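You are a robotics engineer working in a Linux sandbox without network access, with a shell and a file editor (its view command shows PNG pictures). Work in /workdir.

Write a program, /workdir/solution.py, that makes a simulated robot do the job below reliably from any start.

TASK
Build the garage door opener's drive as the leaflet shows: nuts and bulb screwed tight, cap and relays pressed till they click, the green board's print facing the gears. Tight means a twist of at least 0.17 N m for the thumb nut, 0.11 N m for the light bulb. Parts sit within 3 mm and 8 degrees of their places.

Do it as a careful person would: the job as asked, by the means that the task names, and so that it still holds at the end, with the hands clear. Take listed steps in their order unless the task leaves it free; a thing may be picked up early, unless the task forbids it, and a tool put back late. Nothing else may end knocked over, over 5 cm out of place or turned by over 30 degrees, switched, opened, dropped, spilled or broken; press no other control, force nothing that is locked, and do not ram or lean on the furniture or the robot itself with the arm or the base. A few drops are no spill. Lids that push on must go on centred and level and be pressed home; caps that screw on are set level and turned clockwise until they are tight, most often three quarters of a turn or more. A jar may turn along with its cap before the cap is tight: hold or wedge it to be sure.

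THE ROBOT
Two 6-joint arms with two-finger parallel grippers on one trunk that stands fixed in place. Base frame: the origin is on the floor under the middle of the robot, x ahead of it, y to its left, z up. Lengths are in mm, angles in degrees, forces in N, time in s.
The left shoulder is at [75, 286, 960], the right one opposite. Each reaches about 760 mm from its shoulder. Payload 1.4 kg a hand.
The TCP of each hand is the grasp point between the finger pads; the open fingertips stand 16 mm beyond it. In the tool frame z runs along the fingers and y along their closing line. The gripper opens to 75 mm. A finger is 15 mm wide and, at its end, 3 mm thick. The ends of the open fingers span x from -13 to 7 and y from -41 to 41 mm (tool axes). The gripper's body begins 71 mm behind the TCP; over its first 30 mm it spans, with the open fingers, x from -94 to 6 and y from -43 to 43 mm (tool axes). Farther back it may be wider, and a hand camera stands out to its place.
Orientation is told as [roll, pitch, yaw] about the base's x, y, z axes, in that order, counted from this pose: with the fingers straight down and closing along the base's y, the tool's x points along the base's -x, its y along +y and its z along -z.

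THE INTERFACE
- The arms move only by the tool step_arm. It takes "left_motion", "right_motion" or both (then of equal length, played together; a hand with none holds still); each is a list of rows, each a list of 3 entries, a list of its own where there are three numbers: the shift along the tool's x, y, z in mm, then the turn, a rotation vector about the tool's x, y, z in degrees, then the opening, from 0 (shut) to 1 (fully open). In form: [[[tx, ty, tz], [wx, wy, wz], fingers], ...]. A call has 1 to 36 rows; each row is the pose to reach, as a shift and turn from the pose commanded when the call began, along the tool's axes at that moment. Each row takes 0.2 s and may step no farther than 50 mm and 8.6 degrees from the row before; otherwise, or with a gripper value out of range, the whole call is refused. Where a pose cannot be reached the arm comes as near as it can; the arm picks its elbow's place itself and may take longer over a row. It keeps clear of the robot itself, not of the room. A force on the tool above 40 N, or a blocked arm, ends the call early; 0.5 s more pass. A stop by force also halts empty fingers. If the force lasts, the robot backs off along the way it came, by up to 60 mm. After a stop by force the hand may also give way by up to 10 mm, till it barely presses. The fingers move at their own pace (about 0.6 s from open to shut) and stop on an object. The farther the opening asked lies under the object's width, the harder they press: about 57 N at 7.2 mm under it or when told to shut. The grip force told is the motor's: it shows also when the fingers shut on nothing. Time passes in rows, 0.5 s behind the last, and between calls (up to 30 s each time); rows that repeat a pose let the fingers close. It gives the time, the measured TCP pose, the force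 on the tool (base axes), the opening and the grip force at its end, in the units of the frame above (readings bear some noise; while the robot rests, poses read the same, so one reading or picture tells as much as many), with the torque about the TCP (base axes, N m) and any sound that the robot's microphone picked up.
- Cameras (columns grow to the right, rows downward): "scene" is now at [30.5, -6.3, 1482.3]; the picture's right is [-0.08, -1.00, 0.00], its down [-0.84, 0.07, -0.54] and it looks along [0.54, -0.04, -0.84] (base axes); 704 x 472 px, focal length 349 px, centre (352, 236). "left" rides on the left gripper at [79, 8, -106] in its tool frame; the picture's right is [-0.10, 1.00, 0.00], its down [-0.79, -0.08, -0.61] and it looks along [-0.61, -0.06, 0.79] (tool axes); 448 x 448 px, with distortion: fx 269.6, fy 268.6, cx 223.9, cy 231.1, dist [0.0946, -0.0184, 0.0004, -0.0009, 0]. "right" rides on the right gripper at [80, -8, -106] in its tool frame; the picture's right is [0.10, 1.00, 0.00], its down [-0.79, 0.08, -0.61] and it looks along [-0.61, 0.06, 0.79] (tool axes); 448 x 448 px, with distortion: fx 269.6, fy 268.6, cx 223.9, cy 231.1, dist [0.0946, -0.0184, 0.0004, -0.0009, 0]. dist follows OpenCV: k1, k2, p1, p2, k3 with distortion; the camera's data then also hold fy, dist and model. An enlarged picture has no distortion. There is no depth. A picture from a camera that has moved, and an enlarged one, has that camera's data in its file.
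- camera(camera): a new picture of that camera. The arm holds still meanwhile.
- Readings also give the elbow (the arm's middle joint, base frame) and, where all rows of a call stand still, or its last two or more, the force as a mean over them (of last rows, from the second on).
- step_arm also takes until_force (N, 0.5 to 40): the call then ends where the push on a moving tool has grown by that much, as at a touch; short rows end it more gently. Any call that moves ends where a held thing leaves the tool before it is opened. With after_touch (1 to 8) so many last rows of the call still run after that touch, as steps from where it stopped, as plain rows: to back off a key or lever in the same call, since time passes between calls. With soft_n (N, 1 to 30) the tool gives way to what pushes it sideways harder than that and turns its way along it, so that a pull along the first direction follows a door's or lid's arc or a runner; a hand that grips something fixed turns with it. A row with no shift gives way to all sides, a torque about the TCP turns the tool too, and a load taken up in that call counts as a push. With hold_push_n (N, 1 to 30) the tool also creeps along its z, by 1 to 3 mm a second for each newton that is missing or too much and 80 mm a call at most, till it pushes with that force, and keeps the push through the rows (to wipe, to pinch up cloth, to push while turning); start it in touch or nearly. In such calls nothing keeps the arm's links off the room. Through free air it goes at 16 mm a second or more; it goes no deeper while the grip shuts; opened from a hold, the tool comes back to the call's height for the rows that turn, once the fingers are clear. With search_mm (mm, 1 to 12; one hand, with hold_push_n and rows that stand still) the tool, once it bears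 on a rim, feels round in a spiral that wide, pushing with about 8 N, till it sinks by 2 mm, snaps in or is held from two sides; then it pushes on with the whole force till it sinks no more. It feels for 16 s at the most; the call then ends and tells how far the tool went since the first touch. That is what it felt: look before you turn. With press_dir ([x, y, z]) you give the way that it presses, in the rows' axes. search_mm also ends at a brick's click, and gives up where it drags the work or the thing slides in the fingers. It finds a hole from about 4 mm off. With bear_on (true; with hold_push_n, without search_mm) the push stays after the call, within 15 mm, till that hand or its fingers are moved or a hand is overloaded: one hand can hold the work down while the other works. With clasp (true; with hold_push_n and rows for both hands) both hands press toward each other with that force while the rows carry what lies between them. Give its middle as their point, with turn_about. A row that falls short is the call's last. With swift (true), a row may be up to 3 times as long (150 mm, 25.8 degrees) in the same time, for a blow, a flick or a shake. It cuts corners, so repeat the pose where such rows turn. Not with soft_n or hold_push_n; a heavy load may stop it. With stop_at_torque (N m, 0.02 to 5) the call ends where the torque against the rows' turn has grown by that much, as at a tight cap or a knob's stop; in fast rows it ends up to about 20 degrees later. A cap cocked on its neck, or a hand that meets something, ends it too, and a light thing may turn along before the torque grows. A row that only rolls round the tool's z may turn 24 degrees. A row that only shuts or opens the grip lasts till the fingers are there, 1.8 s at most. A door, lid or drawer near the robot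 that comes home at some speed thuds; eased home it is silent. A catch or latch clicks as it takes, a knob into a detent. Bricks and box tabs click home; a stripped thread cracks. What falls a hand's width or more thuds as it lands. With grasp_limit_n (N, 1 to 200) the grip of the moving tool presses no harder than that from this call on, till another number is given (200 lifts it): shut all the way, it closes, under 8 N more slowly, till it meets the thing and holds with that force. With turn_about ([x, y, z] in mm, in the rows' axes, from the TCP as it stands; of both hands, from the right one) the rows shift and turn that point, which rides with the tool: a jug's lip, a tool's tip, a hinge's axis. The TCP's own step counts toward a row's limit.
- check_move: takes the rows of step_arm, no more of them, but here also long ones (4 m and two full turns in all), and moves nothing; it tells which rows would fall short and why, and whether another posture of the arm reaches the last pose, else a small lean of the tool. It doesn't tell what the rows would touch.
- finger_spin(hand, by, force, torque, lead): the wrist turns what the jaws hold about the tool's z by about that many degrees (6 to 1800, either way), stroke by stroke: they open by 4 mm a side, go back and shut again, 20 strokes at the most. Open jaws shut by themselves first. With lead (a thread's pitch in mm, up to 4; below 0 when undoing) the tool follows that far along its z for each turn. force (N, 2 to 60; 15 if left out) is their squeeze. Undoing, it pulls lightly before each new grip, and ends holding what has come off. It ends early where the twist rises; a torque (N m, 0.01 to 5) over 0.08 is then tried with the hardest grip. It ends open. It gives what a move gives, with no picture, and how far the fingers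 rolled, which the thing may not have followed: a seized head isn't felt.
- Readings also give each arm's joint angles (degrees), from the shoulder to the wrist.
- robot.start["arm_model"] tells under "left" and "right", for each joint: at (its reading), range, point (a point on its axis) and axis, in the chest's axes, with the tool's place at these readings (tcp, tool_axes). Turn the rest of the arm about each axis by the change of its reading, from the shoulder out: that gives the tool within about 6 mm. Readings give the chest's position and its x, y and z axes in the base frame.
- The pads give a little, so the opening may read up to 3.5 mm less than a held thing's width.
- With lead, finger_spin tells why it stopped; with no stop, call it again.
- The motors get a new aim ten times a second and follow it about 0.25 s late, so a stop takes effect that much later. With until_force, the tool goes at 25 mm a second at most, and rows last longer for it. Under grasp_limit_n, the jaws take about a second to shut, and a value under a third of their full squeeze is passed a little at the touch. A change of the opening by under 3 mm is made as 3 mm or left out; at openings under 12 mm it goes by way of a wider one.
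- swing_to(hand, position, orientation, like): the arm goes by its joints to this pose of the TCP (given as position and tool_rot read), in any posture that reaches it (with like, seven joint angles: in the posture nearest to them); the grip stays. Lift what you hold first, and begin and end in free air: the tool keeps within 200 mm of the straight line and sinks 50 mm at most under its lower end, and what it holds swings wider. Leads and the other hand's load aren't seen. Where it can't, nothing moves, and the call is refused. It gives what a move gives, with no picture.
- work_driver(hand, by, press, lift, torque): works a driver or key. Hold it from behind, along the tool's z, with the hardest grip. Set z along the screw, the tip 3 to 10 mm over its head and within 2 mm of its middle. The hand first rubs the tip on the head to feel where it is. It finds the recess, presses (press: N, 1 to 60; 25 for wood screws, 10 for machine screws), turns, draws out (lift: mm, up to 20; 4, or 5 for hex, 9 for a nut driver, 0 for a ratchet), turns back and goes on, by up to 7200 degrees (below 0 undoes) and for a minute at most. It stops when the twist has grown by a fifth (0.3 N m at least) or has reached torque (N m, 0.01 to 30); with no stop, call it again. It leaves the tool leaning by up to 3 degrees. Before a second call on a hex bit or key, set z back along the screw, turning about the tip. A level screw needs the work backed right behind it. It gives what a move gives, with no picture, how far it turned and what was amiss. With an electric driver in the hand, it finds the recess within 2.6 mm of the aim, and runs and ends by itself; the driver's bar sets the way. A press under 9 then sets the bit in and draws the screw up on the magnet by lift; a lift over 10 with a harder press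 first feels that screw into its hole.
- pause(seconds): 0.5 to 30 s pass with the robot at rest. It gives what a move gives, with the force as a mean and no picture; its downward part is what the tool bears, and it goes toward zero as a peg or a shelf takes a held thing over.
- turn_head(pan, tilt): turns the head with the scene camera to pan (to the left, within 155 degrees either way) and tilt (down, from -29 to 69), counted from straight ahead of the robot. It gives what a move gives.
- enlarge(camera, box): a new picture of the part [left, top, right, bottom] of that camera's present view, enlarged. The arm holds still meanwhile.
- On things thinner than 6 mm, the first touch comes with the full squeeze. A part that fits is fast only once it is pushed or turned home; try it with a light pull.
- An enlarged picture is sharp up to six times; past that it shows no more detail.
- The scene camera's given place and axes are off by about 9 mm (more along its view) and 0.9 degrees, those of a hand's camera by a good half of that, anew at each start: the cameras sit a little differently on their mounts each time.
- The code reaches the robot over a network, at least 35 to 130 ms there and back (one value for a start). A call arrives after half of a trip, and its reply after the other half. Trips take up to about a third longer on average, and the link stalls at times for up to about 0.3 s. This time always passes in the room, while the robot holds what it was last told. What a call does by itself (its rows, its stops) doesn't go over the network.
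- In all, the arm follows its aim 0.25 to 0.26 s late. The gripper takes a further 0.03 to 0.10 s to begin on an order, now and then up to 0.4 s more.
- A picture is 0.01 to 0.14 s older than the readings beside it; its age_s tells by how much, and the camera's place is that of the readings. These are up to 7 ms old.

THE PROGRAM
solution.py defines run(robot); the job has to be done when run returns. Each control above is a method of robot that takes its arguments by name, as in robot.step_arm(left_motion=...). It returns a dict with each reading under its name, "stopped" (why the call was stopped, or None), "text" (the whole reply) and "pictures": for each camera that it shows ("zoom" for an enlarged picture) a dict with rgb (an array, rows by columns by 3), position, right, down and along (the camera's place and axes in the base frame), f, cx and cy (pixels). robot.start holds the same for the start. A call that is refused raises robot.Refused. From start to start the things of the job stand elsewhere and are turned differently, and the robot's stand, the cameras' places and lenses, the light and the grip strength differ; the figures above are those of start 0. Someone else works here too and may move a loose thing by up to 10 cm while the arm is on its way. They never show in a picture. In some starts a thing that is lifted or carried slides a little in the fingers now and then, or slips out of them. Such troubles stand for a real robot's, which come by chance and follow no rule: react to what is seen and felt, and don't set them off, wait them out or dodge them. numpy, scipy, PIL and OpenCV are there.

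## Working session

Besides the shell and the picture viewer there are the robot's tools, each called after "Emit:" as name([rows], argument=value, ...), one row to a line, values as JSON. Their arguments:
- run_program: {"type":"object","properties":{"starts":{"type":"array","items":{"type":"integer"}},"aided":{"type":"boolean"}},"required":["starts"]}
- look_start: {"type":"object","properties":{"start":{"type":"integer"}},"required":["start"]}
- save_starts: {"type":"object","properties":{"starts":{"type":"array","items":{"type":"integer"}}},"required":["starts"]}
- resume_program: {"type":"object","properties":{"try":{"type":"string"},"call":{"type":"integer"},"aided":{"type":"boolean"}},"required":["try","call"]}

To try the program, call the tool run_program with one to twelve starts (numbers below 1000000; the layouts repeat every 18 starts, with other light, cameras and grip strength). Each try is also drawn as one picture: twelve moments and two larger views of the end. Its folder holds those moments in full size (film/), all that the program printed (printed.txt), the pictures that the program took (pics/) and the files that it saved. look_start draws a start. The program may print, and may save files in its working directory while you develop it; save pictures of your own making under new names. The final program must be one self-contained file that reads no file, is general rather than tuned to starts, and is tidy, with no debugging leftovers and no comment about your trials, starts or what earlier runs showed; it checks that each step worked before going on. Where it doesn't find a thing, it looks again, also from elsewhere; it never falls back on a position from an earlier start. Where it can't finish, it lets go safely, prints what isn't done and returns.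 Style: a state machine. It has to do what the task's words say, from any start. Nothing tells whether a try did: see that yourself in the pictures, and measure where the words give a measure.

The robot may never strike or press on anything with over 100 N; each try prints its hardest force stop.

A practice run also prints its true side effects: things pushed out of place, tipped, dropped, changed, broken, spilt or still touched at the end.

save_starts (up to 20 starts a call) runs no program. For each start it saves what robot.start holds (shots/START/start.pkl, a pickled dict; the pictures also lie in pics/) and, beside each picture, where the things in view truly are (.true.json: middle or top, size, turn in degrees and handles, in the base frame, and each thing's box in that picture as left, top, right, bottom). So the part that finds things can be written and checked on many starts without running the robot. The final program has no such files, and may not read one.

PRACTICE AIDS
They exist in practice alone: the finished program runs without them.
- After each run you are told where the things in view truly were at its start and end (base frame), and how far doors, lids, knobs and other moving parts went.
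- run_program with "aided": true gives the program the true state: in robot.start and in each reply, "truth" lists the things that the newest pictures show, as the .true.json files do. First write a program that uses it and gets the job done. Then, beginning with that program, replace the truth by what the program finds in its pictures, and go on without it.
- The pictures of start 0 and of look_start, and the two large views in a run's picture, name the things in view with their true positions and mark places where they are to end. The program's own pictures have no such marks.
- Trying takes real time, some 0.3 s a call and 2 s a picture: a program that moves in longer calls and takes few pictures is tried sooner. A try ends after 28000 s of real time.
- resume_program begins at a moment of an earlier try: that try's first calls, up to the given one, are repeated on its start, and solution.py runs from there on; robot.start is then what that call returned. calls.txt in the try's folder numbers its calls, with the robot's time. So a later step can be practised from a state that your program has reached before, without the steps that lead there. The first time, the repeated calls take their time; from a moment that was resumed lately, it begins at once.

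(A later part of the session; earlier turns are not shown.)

```bash
cd /workdir/src; cat e_arm.py g_hand.py
```

```text
# ---------------------------------------------------------------------------------------------
# Arms: geometry, what the pictures teach about the hand's true place, and soft, sticky joints
# ---------------------------------------------------------------------------------------------
JOINTS = [0, 1, 3, 4, 5, 6]                                   # of the seven readings
STRAIGHT = np.array([0, 0, 0, 0, 90, 0])
STIFFNESS = np.array([80.0, 80, 80, 18, 14, 8]) * DEG         # N m for each degree
FRICTION = np.array([0.25, 0.72, 0.25, 0.25, 0.2, 0.25])      # degrees by which a moving joint trails


class Linkage:
    """Where an arm's joint readings put its tool, and the other way round. Works on arrays."""

    def __init__(self, start, side):
        model = start['arm_model'][side]
        chest = pose(np.array(start['chest axes']).T, start['chest position'])
        self.mirror = np.where([1, 0, 0, 0, 1, 1], -np.sign(model['axis'][0][2]), 1)
        point, q = apply(chest, model['point']), self.angles(model['at'])
        self.limits = np.sort([self.angles(ends) for ends in np.transpose(model['range'])], 0)
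        self.base = np.r_[point[0, :2], point[1, 2]]
        self.shoulder = norm(point[1] - self.base)
        self.upper, self.fore = norm(point[3] - point[1]), norm(point[4] - point[3])
        self.kink = q[1] + q[2] - angle(point[4] - point[3], EZ)
        self.wrist = (point[5] - point[4]) @ turns(2, -q[0]) @ turns(1, q[1:4].sum()) @ EZ
        self.tcp = apply(inv(self.hub(q)), apply(chest, model['tcp']))

    def angles(self, readings):
        """The six joint angles, counted the same way round on both arms."""
        return (np.array(readings)[JOINTS] - STRAIGHT) * self.mirror + STRAIGHT

    def joint_places(self, q):
        """The shoulder, the elbow and the two wrist joints."""
        pitch = np.cumsum(q[..., 1:4], -1) - (0, self.kink, 0)
        links = np.array([self.upper, self.fore, self.wrist])
        zero = np.zeros_like(q[..., :1])
        out = self.shoulder + np.cumsum(np.concatenate([zero, links * np.sin(pitch * DEG)], -1), -1)
        up = np.cumsum(np.concatenate([zero, links * np.cos(pitch * DEG)], -1), -1)
        return self.base + np.stack([out * np.cos(q[..., :1] * DEG), -out * np.sin(q[..., :1] * DEG), up], -1)

    def hub(self, q):
        R = turns(2, -q[..., 0]) @ turns(1, q[..., 1:4].sum(-1) - 180) @ turns(0, q[..., 4] - 90)
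        return pose(R @ turns(2, q[..., 5]) @ FINGERS_DOWN, self.joint_places(q)[..., 3, :])

    def forward(self, q):
        return self.hub(q) @ pose(at=self.tcp)

    def inverse(self, T):
        """The joint angles for tool poses; out of reach, the elbow's angle is not a number."""
        hub = (T @ pose(at=-self.tcp))[..., :3, 3] - self.base
        bearing = heading(hub)
        M = turns(2, -bearing) @ T[..., :3, :3] @ FINGERS_DOWN
        pitch = 180 + np.arctan2(M[..., 0, 2], M[..., 2, 2]) / DEG
        out = norm(hub[..., :2]) - self.shoulder - self.wrist * np.sin(pitch * DEG)
        up = hub[..., 2] - self.wrist * np.cos(pitch * DEG)
        cosine = (out ** 2 + up ** 2 - self.upper ** 2 - self.fore ** 2) / (2 * self.upper * self.fore)
        bend = np.arccos(np.where(abs(cosine) <= 1, cosine, np.nan))
        lift = np.arctan2(out, up) - np.arctan2(self.fore * np.sin(bend), self.upper + self.fore * cosine)
        lift, elbow = lift / DEG, bend / DEG + self.kink
        return np.stack([-bearing, lift, elbow, pitch - lift - elbow, 90 - np.arcsin(M[..., 1, 2].clip(-1, 1)) / DEG,
                         np.arctan2(M[..., 1, 0], M[..., 1, 1]) / DEG], -1)

    def slack(self, q):
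        """How many degrees a posture is from a joint's end, a straight or folded elbow, or a folded wrist."""
        low, high = self.limits + [(0, 0, self.kink + 12, 0, 10, 0), (0, 0, -24, 0, -10, 0)]
        return np.nan_to_num(np.minimum(q - low, high - q).min(-1), nan=-99)

    def jacobian(self, q):
        """The tool's nudge for a degree of each joint, in columns."""
        return difference(self.forward(q + 0.01 * np.eye(6)), self.forward(q)).T / 0.01


class Calibration:
    """Where the fingers truly are: joint offsets, a shift of the base and a nudge of the tool, fitted to
    sightings, and what is left over near the newest one."""
    DOUBT = np.r_[1.5, 1.5, 1.5, 3, 3, 3, 12, 12, 12, 4, 4, 4, 1, 1, 1]
    NOISE = spread(1.2, 0.3)

    def __init__(self, linkage):
        self.linkage = linkage
        self.errors = np.zeros(15)
        self.sightings = []
        self.near, self.rest = np.zeros(6), np.zeros(6)

    def modelled(self, q, errors):
        return shifted(self.linkage.forward(q + errors[:6]), errors[6:9]) @ pose(rot(errors[12:]), errors[9:12])

    def leftover(self, q):
        return self.rest * np.exp(-0.5 * (norm(q - self.near)[..., None] / 30) ** 2)

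    def tool(self, q):
        return self.modelled(q + self.leftover(q), self.errors)

    def modelled_joints(self, T):
        T = shifted(T, -self.errors[6:9]) @ inv(pose(rot(self.errors[12:]), self.errors[9:12]))
        return self.linkage.inverse(T) - self.errors[:6]

    def joints(self, T):
        q = self.modelled_joints(T)
        return q - self.leftover(q)

    def learn(self, q, T, information):
        """Takes in that the tool was seen at T while the joints read q."""
        weight = information - information @ np.linalg.solve(information + self.NOISE, information)
        self.sightings = [s for s in self.sightings if norm(s[0] - q) > 8][-60:] + [(q, T, weight)]
        Q, seen, W = map(np.array, zip(*self.sightings))
        for _ in range(3):
            here = self.modelled(Q, self.errors)
            miss = difference(seen, here)
            J = np.stack([difference(self.modelled(Q, self.errors + d), here) for d in 0.01 * np.eye(15)], -1) / 0.01
            trust = 1 / (1 + np.einsum('ni,nij,nj->n', miss, W, miss) / 30)
            JW = np.swapaxes(J, 1, 2) @ W * (trust / trust.max())[:, None, None]
            self.errors += np.linalg.solve((JW @ J).sum(0) + np.diag(self.DOUBT ** -2),
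                                           (JW @ miss[..., None]).sum(0)[:, 0] - self.errors / self.DOUBT ** 2)
        here = self.modelled(q, self.errors)
        local = np.linalg.solve(information + self.NOISE, information @ difference(T, here))
        self.near, self.rest = q, np.nan_to_num(self.modelled_joints(nudged(here, local)) - q)
# ---------------------------------------------------------------------------------------------
# A hand: it moves by joint aims that make up for friction, and pushes by aiming past its place
# ---------------------------------------------------------------------------------------------
class Hand:
    ROW_SHIFT, ROW_TURN, ROWS = 46.0, 8.0, 36

    def __init__(self, robot, side):
        self.robot, self.side = robot, side
        self.linkage = Linkage(robot.start, side)
        self.calibration = Calibration(self.linkage)
        self.opening, self.squeeze = 1.0, 200
        self.sag = np.zeros(6)
        self.sounds, self.held, self.retreat = '', None, None
        self.note(robot.start)
        self.aim = None
        self.lens = robot.start['pictures'][side]
        self.mount = inv(self.read_pose) @ View(self.lens).T
        outward = 1 if side == 'left' else -1
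        self.home = pose(aim(40 * outward, 0), (190, 510 * outward, 960))

    def note(self, reply):
        self.reply = reply
        self.read_pose = pose(from_rpy(reply[self.side + '_tool_rot']), reply[self.side + '_position'])
        q = self.linkage.angles(reply[self.side + '_joint angles'])
        miss = difference(self.read_pose, self.linkage.forward(q))
        self.q = q + np.clip(np.linalg.lstsq(self.linkage.jacobian(q), miss, rcond=1e-4)[0], -0.5, 0.5)
        self.gap = reply[self.side + '_finger_gap']
        self.sounds += ' '.join(line for line in reply['text'].splitlines() if 'sound' in line or 'heard' in line)

    @property
    def tool(self):
        return self.calibration.tool(self.q)

    def joints(self, T):
        return self.calibration.joints(T)

    # Moving

    def swing(self, T):
        """Goes by the robot's own means to a pose as the joints read it, which makes the aim known."""
        self.note(self.robot.swing_to(hand=self.side, position=T[:3, 3].tolist(),
                                      orientation=[float(a) for a in to_rpy(T[:3, :3])]))
        self.aim = self.linkage.inverse(T)

    def play(self, aims, **options):
        """Sends joint aims as rows, with more rows between them where a step would be too long."""
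        if self.aim is None:
            self.swing(self.read_pose)
        aims = np.r_[[self.aim], aims]
        poses = self.linkage.forward(aims)
        steps = difference(poses[1:], poses[:-1])
        parts = np.ceil(np.maximum(norm(steps[:, :3]) / self.ROW_SHIFT, norm(steps[:, 3:]) / self.ROW_TURN) + 1e-6)
        aims = np.concatenate([np.linspace(a, b, int(n) + 1)[1:] for a, b, n in zip(aims, aims[1:], parts)])
        for batch in np.array_split(aims, (len(aims) - 1) // self.ROWS + 1):
            relative = inv(self.linkage.forward(self.aim)) @ self.linkage.forward(batch)
            rows = [[T[:3, 3].tolist(), rotvec(T).tolist(), self.opening] for T in relative]
            self.note(self.robot.step_arm(**{self.side + '_motion': rows}, **options))
            self.aim = batch[-1]
            if self.reply['stopped']:
                self.aim = None
                raise Trouble(f'the {self.side} arm was stopped: {self.reply["stopped"]}')

    def trail(self, path):
        """The aims that drag the sticky joints along a path of joint angles."""
        lead = np.zeros(6) if self.aim is None else np.clip(self.aim - self.q - self.sag, -FRICTION, FRICTION)
        aims = []
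        for q, step in zip(path, np.diff(np.r_[[self.q], path], axis=0)):
            lead = np.clip(lead + 4 * step, -FRICTION, FRICTION)
            aims.append(q + lead + self.sag)
        return np.array(aims)

    def paced(self, path, pace):
        """One posture for each row along a path, starting and ending gently; pace is mm a row at most."""
        path = np.r_[[self.q], path]
        poses = self.linkage.forward(path)
        steps = difference(poses[1:], poses[:-1])
        way = np.r_[0, np.cumsum(np.maximum(norm(steps[:, :3]), norm(steps[:, 3:]) * 5.5) + 1e-6)]
        speed = np.ones(int(way[-1] / pace) + 4)
        speed = np.minimum(speed, np.minimum(np.arange(len(speed)) + 1, np.arange(len(speed), 0, -1) * 0.7 - 0.4) / 3)
        done = np.cumsum(speed) / speed.sum() * way[-1]
        return np.stack([np.interp(done, way, column) for column in path.T], -1)

    def follow(self, path, pace=38, within=1.6):
        """Goes along a path of postures, and makes sure that it has arrived within so many degrees."""
        if not np.isfinite(path).all():
            raise Trouble(f'the {self.side} arm cannot reach that far')
        self.play(self.trail(self.paced(path, pace)))
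        debug_follow(self, path[-1])
        if abs(self.q - path[-1]).max() > within:
            self.swing(self.read_pose)
            if abs(self.q - path[-1]).max() > within + 2:
                raise Trouble(f'the {self.side} arm has fallen short')

    def line(self, T, start=None):
        """The postures along the straight way to a pose."""
        start = self.tool if start is None else start
        return self.joints(np.array([nudged(start, t * difference(T, start)) for t in np.linspace(0, 1, 9)[1:]]))

    def glide(self, T, pace=20):
        """Goes straight to a pose in free air, and learns from where it comes to rest."""
        path = self.line(T)
        self.follow(path, pace)
        self.sag = np.clip(self.sag + 0.3 * (path[-1] - self.q), -1, 1)

    def settle(self, T, within=0.9):
        """Corrects the joints that have stuck short of a pose."""
        goal = self.joints(T)
        if norm(difference(T, self.tool)[:3]) > within and np.isfinite(goal).all():
            miss = goal - self.q
            pulling = np.sign(miss) == np.sign(self.aim - self.q - self.sag)
            aims = np.where(pulling, self.aim + miss, goal + self.sag + np.sign(miss) * FRICTION)
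            self.play([np.where(abs(miss) > 0.1, aims, self.aim)])

    def pushing(self, q, point, force, torque=(0, 0, 0)):
        """How far the aim must lie past the posture q to exert a force at a point, and a torque."""
        J = self.linkage.jacobian(q)
        torque = np.add(torque, cross(point - self.calibration.tool(q)[:3, 3], force) / 1000)
        return (J[:3].T @ np.asarray(force, float) / 1000 / DEG + J[3:].T @ torque) / STIFFNESS

    # The fingers

    def set_gap(self, gap, **options):
        self.opening = float(np.clip(gap / FULLY_OPEN, 0, 1))
        self.note(self.robot.step_arm(**{self.side + '_motion': [[[0, 0, 0], [0, 0, 0], self.opening]]}, **options))

    def grip(self, squeeze):
        options = {} if squeeze == self.squeeze else dict(grasp_limit_n=squeeze)
        self.squeeze = squeeze
        self.set_gap(0, **options)

    def spheres(self):
        return hand_spheres(self.gap)

    # The camera

    def look(self, point=None, radius=0.0):
        """A picture of all the camera sees, or of so much around a point. The fingers are masked."""
        size = np.array(self.lens['rgb'].shape[1::-1])
        box = [0, 0, *map(int, size)]
        if point is not None:
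            local = apply(inv(self.tool @ self.mount), point + radius * np.r_[np.eye(3), -np.eye(3)])
            uv = local[:, :2] / np.maximum(local[:, 2:], 20)
            square = np.minimum(np.sum(uv ** 2, 1, keepdims=True), 1.5)
            k1, k2 = self.lens['dist'][:2] if 'dist' in self.lens else (0, 0)
            box = zoom_box(uv * (1 + k1 * square + k2 * square ** 2) * self.lens['f'] + (self.lens['cx'], self.lens['cy']), size)
        view = View(self.robot.enlarge(camera=self.side, box=box)['pictures']['zoom'], steady=False)
        view.T = self.tool @ self.mount
        return view

    def in_the_way(self):
        return [(finger_solids(self.gap), self.tool)]

    def find_fingers(self):
        """Learns how the camera sits on the hand, from the open fingers' outline."""
        view = self.look()
        match = search(finger_outline(), [self.tool], view, spread(6, 0.5), 55, reaches=(20, 14, 10, 7, 5, 3))[0]
        debug(self.side, 'fingers', round(match.score, 2), difference(inv(match.X) @ view.T, self.mount))
        if match.score > 0.65:
            self.mount = inv(match.X) @ view.T
        return match.score > 0.65

    def look_at(self, kind, X, margin):
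        return self.look(apply(X, kind.middle), np.hypot(kind.width, kind.height) / 2 + margin)

    def sight(self, kind, view, X, others, shift=3.0, turn=4.0, rivals=()):
        """Fits a part that is about at X, or else in a rival pose. Rivals come in groups: their poses, how
        far they may be tilted, and a bonus to their score."""
        middle, others = apply(X, kind.middle), others + self.in_the_way()
        matches = []
        for poses, tilt, bonus in [([X], turn, 0), *rivals]:
            stiffness = recentred(spread(shift, (tilt, tilt, max(tilt, turn))), X[:3, 3] - middle)
            match = kind.sightings(poses, view, stiffness, 2.5 * shift * view.scale(middle), others)[0]
            matches.append((match.evidence + bonus * match.count ** 0.5, match))
        match = max(matches, key=lambda entry: entry[0])[1]
        debug_sight(self, kind, view, match, X)
        return match

    def take_bearings(self, world, doubt=4.0):
        """Learns from the chassis where the hand truly is; tells how far off it was, or None."""
        view, chassis = self.look(), world.chassis.X
        others = self.in_the_way() + [(thing.shape, thing.X) for thing in [*world.placed.values(), *world.loose]]
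        others += [(self.held.shape, self.tool @ self.held.X)] if self.held else []
        match = search(CHASSIS, [chassis], view, spread(doubt, doubt / 4), 3 * doubt, others, turning=True)[0]
        match = fit(CHASSIS, match.X, [view], match.X, spread(doubt, doubt / 4), (5, 3, 3), others)
        before = self.tool
        seen = chassis @ inv(match.X) @ before
        debug_bearings(self, view, match, difference(seen, before))
        if match.score < 0.45 or match.count < 100:
            return None
        self.calibration.learn(self.q, seen, recentred(match.information, before[:3, 3] - match.X[:3, 3]))
        return norm(difference(seen, before)[:3])
```

```bash
cd /workdir/src; cat f_world.py
```

```text
# ---------------------------------------------------------------------------------------------
# The bench as the scene camera shows it
# ---------------------------------------------------------------------------------------------
GREYS = ('light', 'dark')
AROUND = np.array([level(bearing) for bearing in range(0, 360, 45)])


class Trouble(Exception):
    """A step did not work out as it should."""


class Thing:
    def __init__(self, shape, X, kind=None):
        self.shape, self.X, self.kind = shape, X, kind
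        skin = np.concatenate(list(shape.hulls()))
        self.bounds = np.array([skin.min(0) - 3, skin.max(0) + 3])

    @property
    def middle(self):
        return apply(self.X, self.bounds.mean(0))

    def distance(self, points, beyond):
        """The points' distances, worked out exactly only where they may be under beyond."""
        local = apply(inv(self.X), points)
        found = np.maximum(self.bounds[0] - local, local - self.bounds[1]).max(1)
        near = np.flatnonzero(found < beyond)
        for batch in np.array_split(near, len(near) // 4000 + 1):
            found[batch] = self.shape.distance(local[batch])
        return found


def levelled(X, z):
    """A pose set upright on the level z."""
    return pose(turns(2, heading(X[:3, 0])), (X[0, 3], X[1, 3], z))


def zoom_box(uv, size):
    """The box of a picture's shape and within it that holds these pixels."""
    width = np.clip((np.ptp(uv, axis=0) / size).max(), 1 / 6, 1) * size
    low = np.clip((uv.min(0) + uv.max(0) - width) / 2, 0, size - width)
    return [int(round(value)) for value in np.r_[low, low + width]]


class World:
    HEAD_POSES = [(0, 57), (8, 52), (-8, 62)]
    BENCH = ((330, -480), (700, 480))
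    ZONES = dict(left=((290, -20), (740, 620)), right=((290, -620), (770, 30)))

    def __init__(self, robot):
        self.robot = robot
        self.table = 740.0
        self.chassis = self.leaflet = self.camera = self.wood = None
        self.correction = np.eye(4)
        self.trays, self.holders, self.clutter, self.loose, self.placed = [], [], [], [], {}
        self.views, self.changes, self.mistakes = [], [], []

    def fixtures(self):
        things = [self.chassis, self.leaflet, *self.trays, *self.holders, *self.clutter, *self.placed.values()]
        return [thing for thing in things if thing]

    def things(self, skip=None):
        return [thing for thing in self.fixtures() + self.loose if thing is not skip]

    def seat(self, step):
        return self.chassis.X @ step.seat

    def in_the_way(self, view, point, skip=None):
        """The things that may hide what is around a point, as shapes with poses."""
        line = point - np.outer(np.arange(0, 200, 20), unit(point - view.T[:3, 3]))
        return [(thing.shape, thing.X) for thing in self.things(skip)
                if thing not in self.trays + self.clutter and thing.distance(line, 0).min() < 60]

    def clearance(self, poses, spheres, skip=None, enough=20):
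        """For each pose, how far the spheres that ride on it stay from everything."""
        points = apply(poses, spheres[:, :3]).reshape(-1, 3)
        radii = np.tile(spheres[:, 3], len(poses))
        found = points[:, 2] - self.table
        for thing in self.things(skip):
            found = np.minimum(found, thing.distance(points, radii + enough))
        return (found - radii).reshape(len(poses), len(spheres)).min(1)

    # The scene camera

    def turn_head(self, pan, tilt):
        self.robot.turn_head(pan=pan, tilt=tilt)
        self.camera = View(self.robot.camera(camera='scene')['pictures']['scene'])
        self.correction = np.eye(4)

    def look(self, points):
        """An enlarged picture that holds these points."""
        uv = self.camera.project(apply(inv(self.correction), points))
        box = zoom_box(uv, np.array(self.camera.free.shape[::-1]))
        view = View(self.robot.enlarge(camera='scene', box=box)['pictures']['zoom'])
        view.T = self.correction @ view.T
        return view

    def look_at(self, point, radius):
        return self.look(point + radius * np.r_[np.eye(3), -np.eye(3)])

    def look_over(self, low, high):
        return self.look(np.array(list(itertools.product(*zip(low, high), (self.table, self.table + 90)))))

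    # The fixtures

    def find_chassis(self, overview):
        grey = overview.colours(self.wood)
        ground = overview.on_level(overview.pixels(), self.table + 20)
        grey = (grey['light'] | grey['dark']) & (abs(ground[..., 0] - 490) < 170) & (abs(ground[..., 1]) < 380)
        for _, uv in peaks(grey, 200 * overview.scale(np.array([500, 0, self.table])), 3):
            at = overview.on_level(uv, self.table + 20) - 20 * EZ
            view = self.look_at(at + 20 * EZ, 165)
            poses = [pose(R, at) for R in turns(2, np.arange(0, 360, 8))]
            match = search(CHASSIS, poses, view, spread(25, (2, 2, 6)), 60 * view.scale(at))[0]
            if match.score > 0.4:
                return self.refit_chassis(match.X)
        return None

    def refit_chassis(self, X, stiffness=spread(15, 3)):
        view = self.look(apply(X, list(itertools.product((-135, 135), (-95, 95), (0, 80)))))
        others = [(thing.shape, thing.X) for thing in self.placed.values()]
        match = search(CHASSIS, [X], view, stiffness, 12, others)[0]
        match = fit(CHASSIS, match.X, [view], match.X, stiffness, (5, 3, 3), others)
        debug('chassis', match.score, difference(match.X, X))
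        return match.X if match.score > 0.5 else None

    def follow_chassis(self):
        """Makes sure of where the chassis stands, and moves what is built into it along."""
        along_bench = spread((15, 15, 0.02), (0.005, 0.005, 3))
        X = self.refit_chassis(self.chassis.X, along_bench)
        if X is None:
            X = self.find_chassis(self.look_over(*self.BENCH))
            X = X if X is None else self.refit_chassis(levelled(X, self.table), along_bench)
        if X is None:
            raise Trouble('the chassis is not to be seen')
        move = levelled(X, self.table) @ inv(self.chassis.X)
        if norm(difference(move @ self.chassis.X, self.chassis.X) * (1, 1, 1, 2, 2, 2)) > 1.5:
            for thing in (self.chassis, *self.placed.values()):
                thing.X = move @ thing.X

    def level_on(self, X):
        """Sets the camera's pose right, given that the chassis, seen at X, stands level."""
        self.table = X[2, 3]
        self.chassis = Thing(CHASSIS, levelled(X, self.table))
        self.correction = self.chassis.X @ inv(X) @ self.correction

    def find_leaflet(self):
        view = self.look(np.array([(680, -380, self.table), (680, 380, self.table), (950, 0, self.table + 290)]))
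        poses = [pose(turns(2, yaw) @ LEAFLET_LEAN, (700, y, self.table)) for yaw in (-94, -88, -82) for y in (-90, 0, 90)]
        stiffness = spread((40, 40, 3), (3, 3, 5))
        match = polished(LEAFLET, search(LEAFLET, poses, view, stiffness, 70)[0], view, stiffness, 10 * AROUND)
        self.leaflet = Thing(LEAFLET, match.X) if match.score > 0.4 else None

    def find_tray(self, side, view):
        whole = tray_shape(side)
        low, high = self.ZONES[side]
        poses = [pose(turns(2, yaw), (500, y, self.table))
                 for yaw in np.arange(-99, -80, 3) for y in np.linspace(low[1] + 190, high[1] - 190, 3)]
        others, stiffness = [(CHASSIS, self.chassis.X)], spread((20, 20, 0.5), (0.05, 0.05, 3))
        match = search(whole, poses, view, stiffness, 90, others)[0]
        view = self.look(apply(match.X, list(itertools.product((-125, 125), (-135, 135), (0, 30)))))
        match = search(whole, [match.X], view, stiffness, 15, others)[0]
        match = polished(whole, match, view, stiffness, 6 * AROUND, others)
        match = fit(whole, match.X, [view], match.X, spread((5, 5, 2), (0.1, 0.1, 1)), (3, 3), others)
        if match.score > 0.3:
            X = levelled(match.X, match.X[2, 3])
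            self.trays.append(Thing(tray_shape(side, holders=False), X))
            self.holders.append(Thing(tray_shape(side, slab=False), X))
        return match.score > 0.3

    def bulky(self, view, mask):
        """Those patches of a mask that are far larger than any part."""
        size = int(70 * view.scale(self.chassis.middle))
        discs = [cv2.getStructuringElement(cv2.MORPH_ELLIPSE, (size + more, size + more)) for more in (0, size // 6)]
        closed = cv2.morphologyEx(np.uint8(mask), cv2.MORPH_CLOSE, np.ones((3, 3)))
        return cv2.dilate(cv2.erode(closed, discs[0]), discs[1]) > 0

    def find_clutter(self):
        """Takes each bulky, coloured thing beside the trays for a heap to keep clear of."""
        view = self.look_over((300, -800), (700, 800))
        colours, ground = view.colours(self.wood), view.on_level(view.pixels(), self.table + 15)
        mask = (colours['blue'] | colours['red'] | colours['green']) & (ground[..., 0] > 280) & (ground[..., 0] < 800)
        count, labels = cv2.connectedComponents(np.uint8(self.bulky(view, mask & ~self.covered(view))))
        for label in range(1, count):
            low, high = np.percentile(ground[labels == label][:, :2], (0.5, 99.5), 0)
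            heap = Shape().box((*low, 0), (*high, 50), 0).box((*low + 30, 0), (*high - 30, 130), 0)
            self.clutter.append(Thing(heap, pose(at=self.table * EZ)))

    def find_fixtures(self):
        overview = self.look_over(*self.BENCH)
        self.wood = np.median(overview.tones()[..., :2], (0, 1))
        X = self.find_chassis(overview)
        if X is None:
            return False
        self.level_on(X)
        self.find_leaflet()
        self.trays, self.holders, self.clutter = [], [], []
        self.find_clutter()
        return all([self.find_tray(side, self.look_over(*zone)) for side, zone in self.ZONES.items()])

    # The loose parts

    def rested(self, kind, X, eye):
        """The pose slid along the line of sight until the part rests on something."""
        ray = unit(apply(X, kind.middle) - eye)
        slides = np.outer(np.arange(-60, 90, 0.75), ray)
        points = (apply(X, kind.skin) + slides[:, None]).reshape(-1, 3)
        gap = points[:, 2] - self.table
        for thing in self.trays + [self.chassis]:
            gap = np.minimum(gap, thing.distance(points, 1))
        return shifted(X, slides[np.argmax(gap.reshape(len(slides), -1).min(1) < 0)])

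    def review(self, afresh):
        """Looks the bench over, notes what has changed, and forgets the parts that lay there."""
        before, self.views = self.views, [self.look_over(*zone) for zone in self.ZONES.values()]
        changes = []
        for old, new in zip(before, self.views):
            change = new.tones() - old.tones()
            change = cv2.medianBlur(np.uint8(norm(change - np.median(change, (0, 1))) > 0.13), 3)
            changes.append((new, change))
            for thing in list(self.loose):
                inside = new.silhouette(thing.shape, thing.X) > 0
                if inside.any() and change[inside].mean() > 0.3:
                    debug('gone', thing.kind.name, change[inside].mean())
                    self.loose.remove(thing)
        self.changes = changes if afresh else self.changes + changes

    def changed(self, view):
        """Where a picture shows places that have looked different of late."""
        ground = view.on_level(view.pixels(), self.table + 20)
        return sum((old.sample(change, ground) for old, change in self.changes), 0 * view.free) > 0

    def covered(self, view):
        """Where a picture shows the bare chassis, the leaflet, clutter or a known part."""
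        things = [thing for thing in self.things() if thing not in [self.chassis] + self.trays + self.holders]
        known = sum((view.silhouette(thing.shape, thing.X, 2) for thing in things), 0 * view.free) > 0
        return known | (view.silhouette(CHASSIS, self.chassis.X, 2) > 0) & ~self.changed(view)

    @staticmethod
    def judge(kind, match, view, colour, covered):
        """How well a fit agrees with the picture's edges and colours."""
        inside = view.silhouette(kind.shape, match.X)
        rim = cv2.dilate(inside, np.ones((9, 9), np.uint8)) > cv2.dilate(inside, np.ones((3, 3), np.uint8))
        inside, colour = inside > 0, colour if kind.colour not in GREYS else colour & ~covered
        if not (inside.any() and rim.any()):
            return 0.0
        return match.score + 0.5 * (min(colour[inside].mean(), 0.8) - colour[rim].mean()) - 0.2 * covered[inside].mean()

    def identify(self, kind, view, middle):
        """The best pose for a part of this kind that shows near a point, and its merit."""
        others, eye, covered = self.in_the_way(view, middle), view.T[:3, 3], self.covered(view)
        colour = view.colours(self.wood)[kind.colour]
        reach = (8 + 0.4 * max(kind.height, kind.width)) * view.scale(middle)
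        found = []
        for orientations, tilt, bonus in ((kind.rests, 0.1, 0.07), (kind.leans, 8, 0)):
            poses = [self.rested(kind, kind.at(R, middle), eye) for R in orientations]
            for match in kind.sightings(poses, view, spread(6, (tilt, tilt, 10)), reach, others):
                found.append((self.judge(kind, match, view, colour, covered) + bonus, match.X))
        merit, X = max(found, key=lambda entry: entry[0])
        X = self.rested(kind, kind.oriented(view, X), eye)
        mistaken = sum(other is kind and norm(at - apply(X, kind.middle)) < 15 for other, at in self.mistakes)
        return merit - 0.12 * mistaken, X

    def unexplained(self, view):
        """Masks of the colours and of the changes on the bench, without whatever is far larger than a part."""
        masks = dict(view.colours(self.wood), changed=self.changed(view))
        ground = view.on_level(view.pixels(), self.table + 20)[..., :2]
        inside = np.any([np.all((ground > low) & (ground < np.add(high, (60, 0))), 2) for low, high in self.ZONES.values()], 0)
        inside &= ~self.bulky(view, (masks['light'] | masks['dark'] | masks['blue']) & ~masks['changed']) & (view.free > 0)
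        return {name: mask & inside for name, mask in masks.items()}

    def seeds(self, kind, views, masks):
        """Points where a part of this kind may be: by a change, by its colour, and tall ones by their edges."""
        by_change, by_colour, by_edges = [], [], []
        for view, mask in zip(views, masks):
            covered, scale = self.covered(view), view.scale(self.chassis.middle)
            size = np.sqrt(kind.width * max(kind.height, kind.width / 3)) * scale
            height = self.table + TRAY_TOP + min(kind.height, kind.width) / 2
            for seeds, patch in ((by_change, mask['changed']), (by_colour, mask[kind.colour])):
                seeds += [(density, view.on_level(uv, height)) for density, uv in peaks(patch & ~covered, size, 6)]
            if kind.height > 60:
                grid = np.array(list(itertools.product(range(335, 770, 90), range(-585, 620, 90), [self.table])))
                poses = pose(at=grid[view.shows(view.project(grid))])
                for score, X in roughly(kind.shape, poses, view, 50 * scale):
                    if covered[view.silhouette(kind.shape, X) > 0].mean() < 0.7:
                        by_edges.append((score, apply(X, kind.middle)))
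        by_change, by_colour, by_edges = (
            [point for _, point in sorted(seeds, key=lambda seed: -seed[0])] for seeds in (by_change, by_colour, by_edges))
        return by_colour[:2] + by_change[:3] + by_edges[:2] + by_colour[2:6] + by_edges[2:4]

    def find_parts(self, wanted, views, look_at):
        """Looks for so many parts of each kind in these pictures, and more closely by the given means."""
        masks, close = [self.unexplained(view) for view in views], []
        for kind in KINDS:
            for _ in range(wanted[kind]):
                found = []
                for point in self.seeds(kind, views, masks):
                    view = next((v for v in close if v.shows(v.project(point[None]), 65 * v.scale(point))[0]), None)
                    if view is None:
                        view = look_at(point, 60)
                        close.append(view)
                    found.append(self.identify(kind, view, point))
                    if found[-1][0] > 0.9:
                        break
                merit, X = max(found, key=lambda entry: entry[0], default=(0, None))
                debug_found(kind, found)
                if merit > 0.6:
                    self.loose.append(Thing(kind.shape, X, kind))
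```

```bash
cd /workdir/src; cat h_plan.py
```

```text
# ---------------------------------------------------------------------------------------------
# Planning: which hand takes a part how, whether it must change hands, and the ways between
# ---------------------------------------------------------------------------------------------
NEVER = 1e3
HOVER = 65.0          # over a part before it is taken
ABOVE_ENTRY = 22.0    # over the place where a part enters its seat
SHORT_OF_SEAT = (0.0, 2.0, 4.0)


def slack_cost(slack):
    return np.where(slack < 2.5, NEVER, np.maximum(0, 16 - slack) ** 2 / 40)


def clearance_cost(clearance):
    return np.where(clearance < 1.0, NEVER, np.maximum(0, 8 - clearance) ** 2 / 8)


def load_spheres(kind, X):
    """Small spheres on the skin of a part whose pose in the hand is X."""
    points = apply(X, kind.skin[::3])
    return np.c_[points, np.ones(len(points))]


class Grips:
    """All the ways to hold a kind of part. G holds the tool's poses in the part's frame, by family and spin."""

    def __init__(self, kind):
        families, skews = [], [(0, 0), (0, -16), (0, 16)] + ([] if kind.round else [(-16, 0), (16, 0)])
        for azimuth, width, at, cost in kind.grips:
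            globe = kind is BULB and width > 40
            for (twist, tilt), lean in itertools.product([(0, t) for t in range(-45, 46, 15)] if globe else skews, range(-170, 181, 10)):
                R = turns(2, azimuth + twist) @ turns(0, tilt) @ aim(0, lean)
                G = pose(R, at * EZ if np.isscalar(at) else at) @ pose(at=-GRIP_POINT)
                askew = bool(twist or tilt) and not globe
                spheres = hand_spheres(width + 3 + 6 * askew)
                if (kind.shape.distance(apply(G, spheres[:, :3])) - spheres[:, 3]).min() > 0.2:
                    families.append((G, width + 4 * askew, cost + 10 * askew + abs(tilt) / 15, lean, not (twist or tilt)))
        G, self.width, self.cost, self.lean, self.square = map(np.array, zip(*families))
        self.G = kind.spins @ G[:, None]


grips_of = functools.lru_cache(None)(Grips)


def pose_costs(world, hand, poses, spheres, lifts, skip=None):
    """What it costs to bring the tool down to each pose from so much higher up."""
    flat = poses.reshape(-1, 4, 4)
    cost = np.zeros(len(flat))
    for lift in (0, max(lifts)):
        live = cost < NEVER
        cost[live] = np.maximum(cost[live], slack_cost(hand.linkage.slack(hand.joints(shifted(flat[live], lift * EZ)))))
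    clearance = np.full(len(flat), 99.0)
    for lift in lifts:
        live = (cost < NEVER) & (clearance > 0)
        if live.any():
            clearance[live] = np.minimum(clearance[live], world.clearance(shifted(flat[live], lift * EZ), spheres, skip, 8))
    return (cost + clearance_cost(clearance)).reshape(poses.shape[:-2])


def seating(world, hand, step, G, width):
    """For tool poses in the part's frame: the cost of seating the part so, and how short it is let go."""
    poses, spheres = world.seat(step) @ G, hand_spheres(width + 6)
    lifts = (0, step.entry / 2, step.entry + ABOVE_ENTRY)
    costs = [pose_costs(world, hand, shifted(poses, short * EZ), spheres, lifts) + 1.2 * short
             for short in (SHORT_OF_SEAT[:1] if step.click else SHORT_OF_SEAT)]
    lean = np.arccos(np.clip(-G[..., 2, 2], -1, 1)) / DEG
    return np.min(costs, 0) + (lean / 35) ** 2 + (G[..., 2, 0] > 0.1), np.take(SHORT_OF_SEAT, np.argmin(costs, 0))


def family_costs(world, hand, step):
    """For each family of grips, the least cost of seating the part with it."""
    grips = grips_of(step.kind)
    costs = np.full(len(grips.G), NEVER)
    for width in set(grips.width):
        some = (grips.width == width) & (abs(grips.lean) <= 80) & grips.square
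        if some.any():
            costs[some] = seating(world, hand, step, grips.G[some], width)[0].min(1)
    return costs + grips.cost


MEETINGS = np.array([pose(aim(bearing, lean, roll), (x, y, 990)) @ pose(at=-GRIP_POINT)
                     for x, y in ((400, 0), (470, 0), (380, 90), (380, -90))
                     for bearing in range(-120, 121, 20) for lean in range(-10, 111, 20) for roll in range(-60, 61, 20)])
Handover = collections.namedtuple('Handover', 'cost giving G width')


def plan_handover(kind, giver, taker, held, width, worth):
    """Where the giver, whose pose in the part's frame is held, offers the part, and how the taker grips it.
    The worth of each family of grips is what it costs the taker to go on with it."""
    grips, best = grips_of(kind), Handover(NEVER, None, None, None)
    meetings = MEETINGS[giver.linkage.slack(giver.joints(MEETINGS)) > 8]
    giving = slack_cost(np.minimum(*(giver.linkage.slack(giver.joints(meetings @ pose(at=-back * EZ))) for back in (0, 50))))
    mine = hand_spheres(width + 3)
    mine[:, :3] = apply(held, mine[:, :3])
    options = []
    for family in np.argsort(worth)[:40]:
        if worth[family] < NEVER:
            theirs = hand_spheres(grips.width[family] + 7)
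            points = apply(grips.G[family], theirs[:, :3]).reshape(-1, 3)
            gaps = (scipy.spatial.distance.cdist(points, mine[:, :3]) - mine[:, 3]).min(1).reshape(-1, len(theirs))
            costs = clearance_cost((gaps - theirs[:, 3]).min(1)) + worth[family]
            options += [(cost, family, G) for cost, G in zip(costs, grips.G[family]) if cost < NEVER]
    for cost, family, G in sorted(options, key=lambda option: option[0])[:60]:
        if cost > best.cost:
            break
        taking = meetings @ inv(held) @ G
        slack = taker.linkage.slack(taker.joints(taking))
        live = slack > 3
        slack[live] = np.minimum(slack[live], taker.linkage.slack(taker.joints(taking[live] @ pose(at=-HOVER * EZ))))
        costs = cost + giving + slack_cost(slack - 3) + taking[:, 2, 2] + (meetings[:, 2, 2] + 1)
        if costs.min() < best.cost:
            best = Handover(costs.min(), meetings[np.argmin(costs)], G, grips.width[family])
    return best


class Plan:
    """What each hand can do toward one step."""

    def __init__(self, world, hands, step):
        self.world, self.hands, self.step, self.grips = world, hands, step, grips_of(step.kind)
        self.seating = {hand: family_costs(world, hand, step) for hand in hands}
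        self.passing = 30 + self.grips.cost + (180 - abs(self.grips.lean)) / 30 + apply(self.grips.G[:, 0], GRIP_POINT[None])[:, 0, 2] / 20

    def other(self, hand):
        return self.hands[self.hands[0] is hand]

    def handover(self, giver, held, width):
        taker = self.other(giver)
        direct = plan_handover(self.step.kind, giver, taker, held, width, self.seating[taker])
        if direct.cost < 25 or self.seating[giver].min() >= NEVER:
            return direct
        return min(direct, plan_handover(self.step.kind, giver, taker, held, width, self.passing), key=lambda h: h.cost)

    def pick_costs(self, hand, thing):
        """By family and spin, the cost of taking the part and the gap to open the fingers to."""
        costs, gaps = np.full(self.grips.G.shape[:2], NEVER), np.zeros(self.grips.G.shape[:2])
        for width, (room, cost) in itertools.product(set(self.grips.width), ((14, 0), (8, 1.5))):
            some, gap = self.grips.width == width, min(max(width + room, 16), FULLY_OPEN)
            poses = thing.X @ self.grips.G[some]
            found = pose_costs(self.world, hand, poses, hand_spheres(gap), (0, 25, HOVER), thing) + cost
            found += (np.arccos(np.clip(-poses[..., 2, 2], -1, 1)) / DEG / 45) ** 2
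            gaps[some] = np.where(found < costs[some], gap, gaps[some])
            costs[some] = np.minimum(found, costs[some])
        return costs, gaps

    def pick(self, thing, hands, near=None):
        """The best way to take a part: cost, hand, pose in the part's frame, width and gap. If a tool pose
        is given, grips that lie near it are preferred."""
        options = []
        for hand in hands:
            costs, gaps = self.pick_costs(hand, thing)
            if near is not None:
                costs = costs + norm(difference(thing.X @ self.grips.G, near)[..., 3:]) / 15
            for family, spin in enumerate(np.argmin(costs, 1)):
                if costs[family, spin] < NEVER:
                    options.append(Pick(costs[family, spin], hand, family, self.grips.G[family, spin],
                                        self.grips.width[family], gaps[family, spin]))
        direct = [option._replace(cost=option.cost + self.seating[option.hand][option.family]) for option in options]
        best = min(direct, key=lambda option: option.cost, default=Pick(NEVER, *[None] * 5))
        for option in sorted(options, key=lambda option: option.cost + self.passing[option.family])[:10]:
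            cost = option.cost + self.grips.cost[option.family] + 12
            if cost < best.cost:
                cost += self.handover(option.hand, option.G, option.width).cost
                best = min(best, option._replace(cost=cost), key=lambda option: option.cost)
        return best


Pick = collections.namedtuple('Pick', 'cost hand family G width gap')


def route(world, hand, T, bystander=None):
    """Postures that take the hand, and what it holds, to a pose without coming near anything."""
    spheres = np.r_[hand.spheres(), load_spheres(hand.held.kind, hand.held.X)] if hand.held else hand.spheres()
    start, goal = hand.tool, hand.joints(T)
    if not np.isfinite(goal).all():
        raise Trouble(f'the {hand.side} arm cannot reach that far')

    def room(path):
        poses = hand.calibration.tool(path)
        found = world.clearance(poses, spheres, enough=30).min()
        if bystander:
            theirs = bystander.spheres()
            gaps = scipy.spatial.distance.cdist(apply(poses, spheres[:, :3]).reshape(-1, 3), apply(bystander.tool, theirs[:, :3]))
            found = min(found, ((gaps - theirs[:, 3]).min(1) - np.tile(spheres[:, 3], len(poses))).min())
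        return found

    def raised(end, rise):
        inward = unit((hand.linkage.base - end[:3, 3]) * (1, 1, 0))
        poses = shifted(end, max(0, min(rise, world.table + 110 + rise - end[2, 3])) * EZ + np.outer(np.arange(0, 200, 20), inward))
        return poses[np.argmax(hand.linkage.slack(hand.joints(poses)) > 2)]

    wanted, best = min(25, room(np.array([hand.q, goal])) - 2), (-NEVER, None)
    for first, last in sorted(itertools.product((0, 40, 90, 150), repeat=2), key=sum):
        up, down = hand.line(raised(start, first)), hand.line(T, raised(T, last))
        path = np.r_[up, np.linspace(up[-1], hand.joints(raised(T, last)), 24), down]
        if np.isfinite(path).all():
            best = max(best, (room(path), path), key=lambda entry: entry[0])
            if best[0] >= wanted:
                break
    if best[0] < min(wanted, 4):
        raise Trouble(f'the {hand.side} hand finds no free way')
    return best[1]
```

```bash
cd /workdir/src; cat j_job.py
```

```text
# ---------------------------------------------------------------------------------------------
# The job, as a state machine
# ---------------------------------------------------------------------------------------------
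State = enum.Enum('State', 'SURVEY CALIBRATE NEXT LOCATE APPROACH GRASP INSPECT HANDOVER CARRY INSERT PRESS '
                           'RELEASE SCREW VERIFY RECOVER FINISH DONE')


class Job:
    TROUBLES_PER_STEP = 8

    def __init__(self, robot):
        self.world = World(robot)
        self.hands = [Hand(robot, 'left'), Hand(robot, 'right')]
        self.todo = list(STEPS)
        self.step = self.plan = self.hand = self.part = self.pick = None
        self.spin, self.short, self.width = np.eye(4), 0.0, 0.0
        self.troubles = 0

    def run(self, state=State.SURVEY):
        while state is not State.DONE:
            try:
                debug_state(self, state)
                state = getattr(self, state.name.lower())()
            except (Trouble, self.world.robot.Refused) as trouble:
                print(f'{self.step.name if self.step else "setting up"}: {trouble}')
                self.troubles += 1
                if state is State.FINISH:
                    break
                state = State.RECOVER if self.step and self.troubles <= self.TROUBLES_PER_STEP else State.FINISH
        print('not done: ' + ', '.join(step.name for step in self.todo) if self.todo else 'the drive is built')

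    @property
    def kind(self):
        return self.step.kind

    def travel(self, hand, T):
        other = self.hands[self.hands[0] is hand]
        hand.follow(route(self.world, hand, T, other))

    def park(self, *hands):
        for hand in hands:
            if norm(hand.tool[:3, 3] - hand.home[:3, 3]) > 60:
                self.travel(hand, hand.home)

    def missing(self):
        """How many parts of each kind are neither built in nor known to lie somewhere."""
        wanted = collections.Counter(step.kind for step in self.todo)
        wanted.subtract(thing.kind for thing in self.world.loose)
        return wanted

    # Getting to know the bench and the hands

    def survey(self):
        for hand in self.hands:
            hand.swing(hand.home)
        for pan, tilt in World.HEAD_POSES:
            self.world.turn_head(pan, tilt)
            if self.world.find_fixtures():
                self.world.find_parts(self.missing())
                return State.CALIBRATE
        raise Trouble('the chassis and its trays are not to be seen')

    def calibrate(self):
        over = self.world.chassis.X[:3, 3] + 190 * EZ
        for hand in self.hands:
            hand.set_gap(FULLY_OPEN)
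            bearing, doubt, fingers = heading(over - hand.linkage.base), 20.0, hand.find_fingers()
            for turn, lean, back in ((0, 20, 130), (35, 25, 90), (-35, 25, 90), (0, 45, 20)):
                self.travel(hand, pose(aim(bearing + turn, lean), over - back * level(bearing + turn / 2)))
                fingers = fingers or hand.find_fingers()
                if fingers and hand.take_bearings(self.world, doubt) is not None:
                    doubt = 8.0
            self.park(hand)
            if not hand.calibration.sightings:
                raise Trouble(f'the {hand.side} camera finds neither its fingers nor the chassis')
        return State.NEXT

    def next(self):
        if not self.todo:
            return State.FINISH
        self.step, self.troubles = self.todo[0], 0
        self.plan = Plan(self.world, self.hands, self.step)
        return State.LOCATE

    # Taking a part

    def locate(self):
        world = self.world
        for _ in range(2):
            options = [(self.plan.pick(thing, self.hands), thing) for thing in world.loose if thing.kind is self.kind]
            if options:
                break
            self.park(*self.hands)
            world.find_parts(self.missing())
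        else:
            raise Trouble('the part is not to be seen')
        self.pick, self.part = min(options, key=lambda option: option[0].cost)
        if self.pick.cost >= NEVER:
            raise Trouble('no hand can take the part')
        self.hand = self.pick.hand
        self.park(self.plan.other(self.hand))
        return State.APPROACH

    def approach(self):
        hand, part, kind = self.hand, self.part, self.kind
        hand.set_gap(max(self.pick.gap, 55))
        self.travel(hand, shifted(part.X @ self.pick.G, HOVER * EZ))
        middle = apply(part.X, kind.middle)
        others = [(thing.shape, thing.X) for thing in self.world.things(part) if thing not in self.world.trays]
        ways = [([kind.at(R, middle) for R in kind.rests], 0.7, -0.02), ([kind.at(R, middle) for R in kind.leans], 8, -0.07)]
        match = hand.sight(kind, part.X, others, 6, 6, ways)
        if match.score < 0.45:
            raise Trouble('the part is no longer where it was')
        seen = kind.right_way_up(match.X)
        if norm(apply(seen, kind.middle) - middle) < 9:
            before = hand.tool
            hand.calibration.learn(hand.q, shifted(before, middle - apply(seen, kind.middle)),
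                                   recentred(spread(2.5, 2), before[:3, 3] - middle))
            seen = hand.tool @ inv(before) @ seen
        part.X = seen
        self.pick = self.plan.pick(part, [hand], near=hand.tool)
        if self.pick.cost >= NEVER:
            raise Trouble('this hand cannot take the part')
        if norm(difference(part.X @ self.pick.G, hand.tool)[3:]) > 20:
            self.travel(hand, shifted(part.X @ self.pick.G, HOVER * EZ))
        hand.glide(shifted(part.X @ self.pick.G, 30 * EZ))
        match = hand.sight(kind, part.X, others)
        if match.score < 0.45:
            raise Trouble('the part is no longer where it was')
        part.X = match.X
        return State.GRASP

    def close_on(self, hand, X, G, width):
        """Shuts the fingers on a part, and checks by their gap that they have it."""
        hand.glide(X @ G, 10)
        hand.settle(X @ G, 1.5)
        hand.grip(self.kind.squeeze)
        debug('closed', hand.gap, width, difference(hand.tool, X @ G))
        if not -8 < hand.gap - width < 4 or hand.gap < 0.3:
            raise Trouble('the fingers did not close on the part')
        hand.held, self.width = Thing(self.kind.shape, inv(hand.tool) @ X, self.kind), width
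        hand.held.X[1, 3] = inv(G)[1, 3]

    def grasp(self):
        hand = self.hand
        hand.set_gap(self.pick.gap)
        self.close_on(hand, self.part.X, self.pick.G, self.pick.width)
        self.world.loose.remove(self.part)
        hand.glide(shifted(hand.tool, HOVER * EZ), 14)
        return State.INSPECT

    def check_hold(self, hand, shift=2.0, turn=3.0):
        """Looks how the part sits in the fingers; tells by how far its ends have moved in them."""
        if abs(hand.gap - self.width) > 9:
            raise Trouble('the part has left the fingers')
        kind, X = self.kind, hand.tool @ hand.held.X
        point, axis = apply(hand.tool, GRIP_POINT), hand.tool[:3, 1]
        match = hand.sight(kind, X, [], shift, turn)
        if match.score < 0.55:
            match = hand.sight(kind, X, [], 5, 8, [([turned(X, axis * a, point) for a in range(-45, 46, 15)], 8, 0)])
        if match.score < 0.4:
            raise Trouble('the part is not to be seen in the fingers')
        hand.held.X = inv(hand.tool) @ match.X
        ends = [0 * EZ, kind.height * EZ]
        return norm(apply(match.X, ends) - apply(X, ends)).max()

    def inspect(self):
        hand = self.hand
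        self.check_hold(hand, 3.0, 6.0)
        costs, shorts = seating(self.world, hand, self.step, self.kind.spins @ inv(hand.held.X), self.width)
        best = np.argmin(costs)
        debug('seat cost', costs[best], shorts[best], 'held', hand.held.X[:3, 3], hand.held.X[:3, 2])
        if costs[best] >= NEVER:
            return State.HANDOVER
        self.spin, self.short = self.kind.spins[best], shorts[best]
        return State.CARRY

    def handover(self):
        giver, taker = self.hand, self.plan.other(self.hand)
        handover = self.plan.handover(giver, inv(giver.held.X), self.width)
        if handover.cost >= NEVER:
            raise Trouble('the part can be neither seated nor handed over')
        self.park(taker)
        self.travel(giver, handover.giving)
        self.check_hold(giver)
        taker.set_gap(max(handover.width + 14, 55))
        X = giver.tool @ giver.held.X
        self.travel(taker, X @ handover.G @ pose(at=-HOVER * EZ))
        for back, shift in ((HOVER, 6.0), (28, 3.0)):
            if back < HOVER:
                taker.glide(X @ handover.G @ pose(at=-back * EZ))
            offset = X @ inv(giver.tool @ giver.held.X)
            match = taker.sight(self.kind, X, [(finger_solids(giver.gap), offset @ giver.tool)], shift, 1.5)
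            if match.score < 0.4:
                raise Trouble('the other hand does not see the part')
            X = match.X
        taker.set_gap(max(handover.width + 9, 16))
        self.close_on(taker, X, handover.G, handover.width)
        giver.held, self.hand = None, taker
        giver.set_gap(max(giver.gap + 10, 16))
        giver.glide(giver.tool @ pose(at=-50 * EZ))
        self.park(giver)
        return State.INSPECT

    # Seating it

    def over_seat(self, height):
        """The tool's pose that has the held part so high over its seat."""
        return shifted(self.world.seat(self.step) @ self.spin, height * EZ) @ inv(self.hand.held.X)

    def off_seat(self):
        """Where the held part's foot is, counted from its seat."""
        return (self.hand.tool @ self.hand.held.X)[:3, 3] - self.world.seat(self.step)[:3, 3]

    def bearings(self, hand, doubt=4.0):
        if hand.take_bearings(self.world, doubt) is None and hand.take_bearings(self.world, 15.0) is None:
            raise Trouble('the chassis is not to be seen')

    def carry(self):
        self.travel(self.hand, self.over_seat(self.step.entry + ABOVE_ENTRY))
        self.bearings(self.hand, 6.0)
        return State.INSPECT if self.check_hold(self.hand) > 4 else State.INSERT

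    def bear_down(self, height, force):
        """Pushes the held part toward a height over its seat."""
        hand = self.hand
        q = hand.joints(self.over_seat(height))
        aim = q + hand.sag + hand.pushing(q, self.world.seat(self.step)[:3, 3] + height * EZ, force)
        hand.play([*np.linspace(hand.aim, aim, 5)[1:], aim])

    def insert(self):
        hand, entry = self.hand, self.step.entry
        for attempt in range(6):
            hand.glide(self.over_seat(entry + 4), 10)
            self.bearings(hand)
            for _ in range(3):
                if norm(self.off_seat()[:2]) < 0.8:
                    break
                hand.settle(self.over_seat(entry + 4), 0)
            debug('aligned', self.off_seat() - entry * EZ)
            hand.follow(hand.line(self.over_seat(max(entry - 8, self.short))), 5)
            debug('lowered', self.off_seat() - entry * EZ)
            for push in (0, 1.5, 3, 4.5):
                off = self.off_seat()
                if off[2] < entry - 3.5:
                    break
                self.bear_down(off[2], -5 * EZ - push * unit(off * (1, 1, 0)))
                debug('pushed', push, self.off_seat() - entry * EZ)
            if self.off_seat()[2] < entry - 3.5:
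                break
            hand.glide(shifted(hand.tool, 10 * EZ), 6)
            if self.check_hold(hand) > 4:
                hand.glide(shifted(hand.tool, 15 * EZ))
                return State.INSPECT
        else:
            raise Trouble('the part does not go in')
        if self.off_seat()[2] > self.short + 1:
            hand.follow(hand.line(self.over_seat(self.short - 1)), 12)
        debug('down', self.off_seat())
        for force in (3, 6):
            if self.off_seat()[2] > self.short + 2 and not self.step.click:
                self.bear_down(self.off_seat()[2], -force * EZ)
                debug('down', force, self.off_seat())
        return State.PRESS if self.step.click else State.RELEASE

    def press(self):
        hand = self.hand
        for force in (10, 16, 22, 28, 33):
            hand.sounds = ''
            self.bear_down(max(self.off_seat()[2], 0), -force * EZ)
            debug('press', force, self.off_seat(), hand.sounds, hand.reply[hand.side + '_contact_force'])
            if 'click' in hand.sounds:
                break
        return State.RELEASE

    def let_go(self, hand, rise):
        """Takes off any push, opens the fingers and lifts them clear."""
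        if hand.aim is not None:
            hand.play(np.linspace(hand.aim, hand.q + hand.sag, 3)[1:])
        hand.set_gap(max(self.width + 7, 15))
        hand.held = None
        hand.glide(shifted(hand.tool, rise * EZ), 14)

    def release(self):
        X = self.hand.tool @ self.hand.held.X
        self.let_go(self.hand, max(30, self.step.entry + ABOVE_ENTRY - self.off_seat()[2] - self.kind.height / 2))
        self.part = Thing(self.kind.shape, self.world.seat(self.step) @ self.spin, self.kind)
        if self.step.twist:
            self.part.X[2, 3] = X[2, 3]
        return State.VERIFY

    def verify(self):
        hand, world = self.hand, self.world
        hand.set_gap(max(self.width + 7, 55))
        self.bearings(hand)
        others = [(thing.shape, thing.X) for thing in (world.chassis, *world.placed.values())]
        match = hand.sight(self.kind, self.part.X, others, 4, 3)
        debug('verify', match.score, apply(inv(world.chassis.X), match.X[:3, 3]) - self.step.seat[:3, 3], angle(match.X[:3, 2], EZ))
        self.part.X = match.X
        if self.step.twist:
            return State.SCREW
        return self.built_in()

    def built_in(self):
        self.part.X = self.world.seat(self.step) @ self.spin
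        self.world.placed[self.step] = self.part
        self.todo.remove(self.step)
        return State.NEXT

    def screw(self):
        return self.built_in()

    # Trouble and the end

    def recover(self):
        return State.FINISH

    def finish(self):
        self.park(*self.hands)
        return State.DONE


def run(robot):
    Job(robot).run()
```

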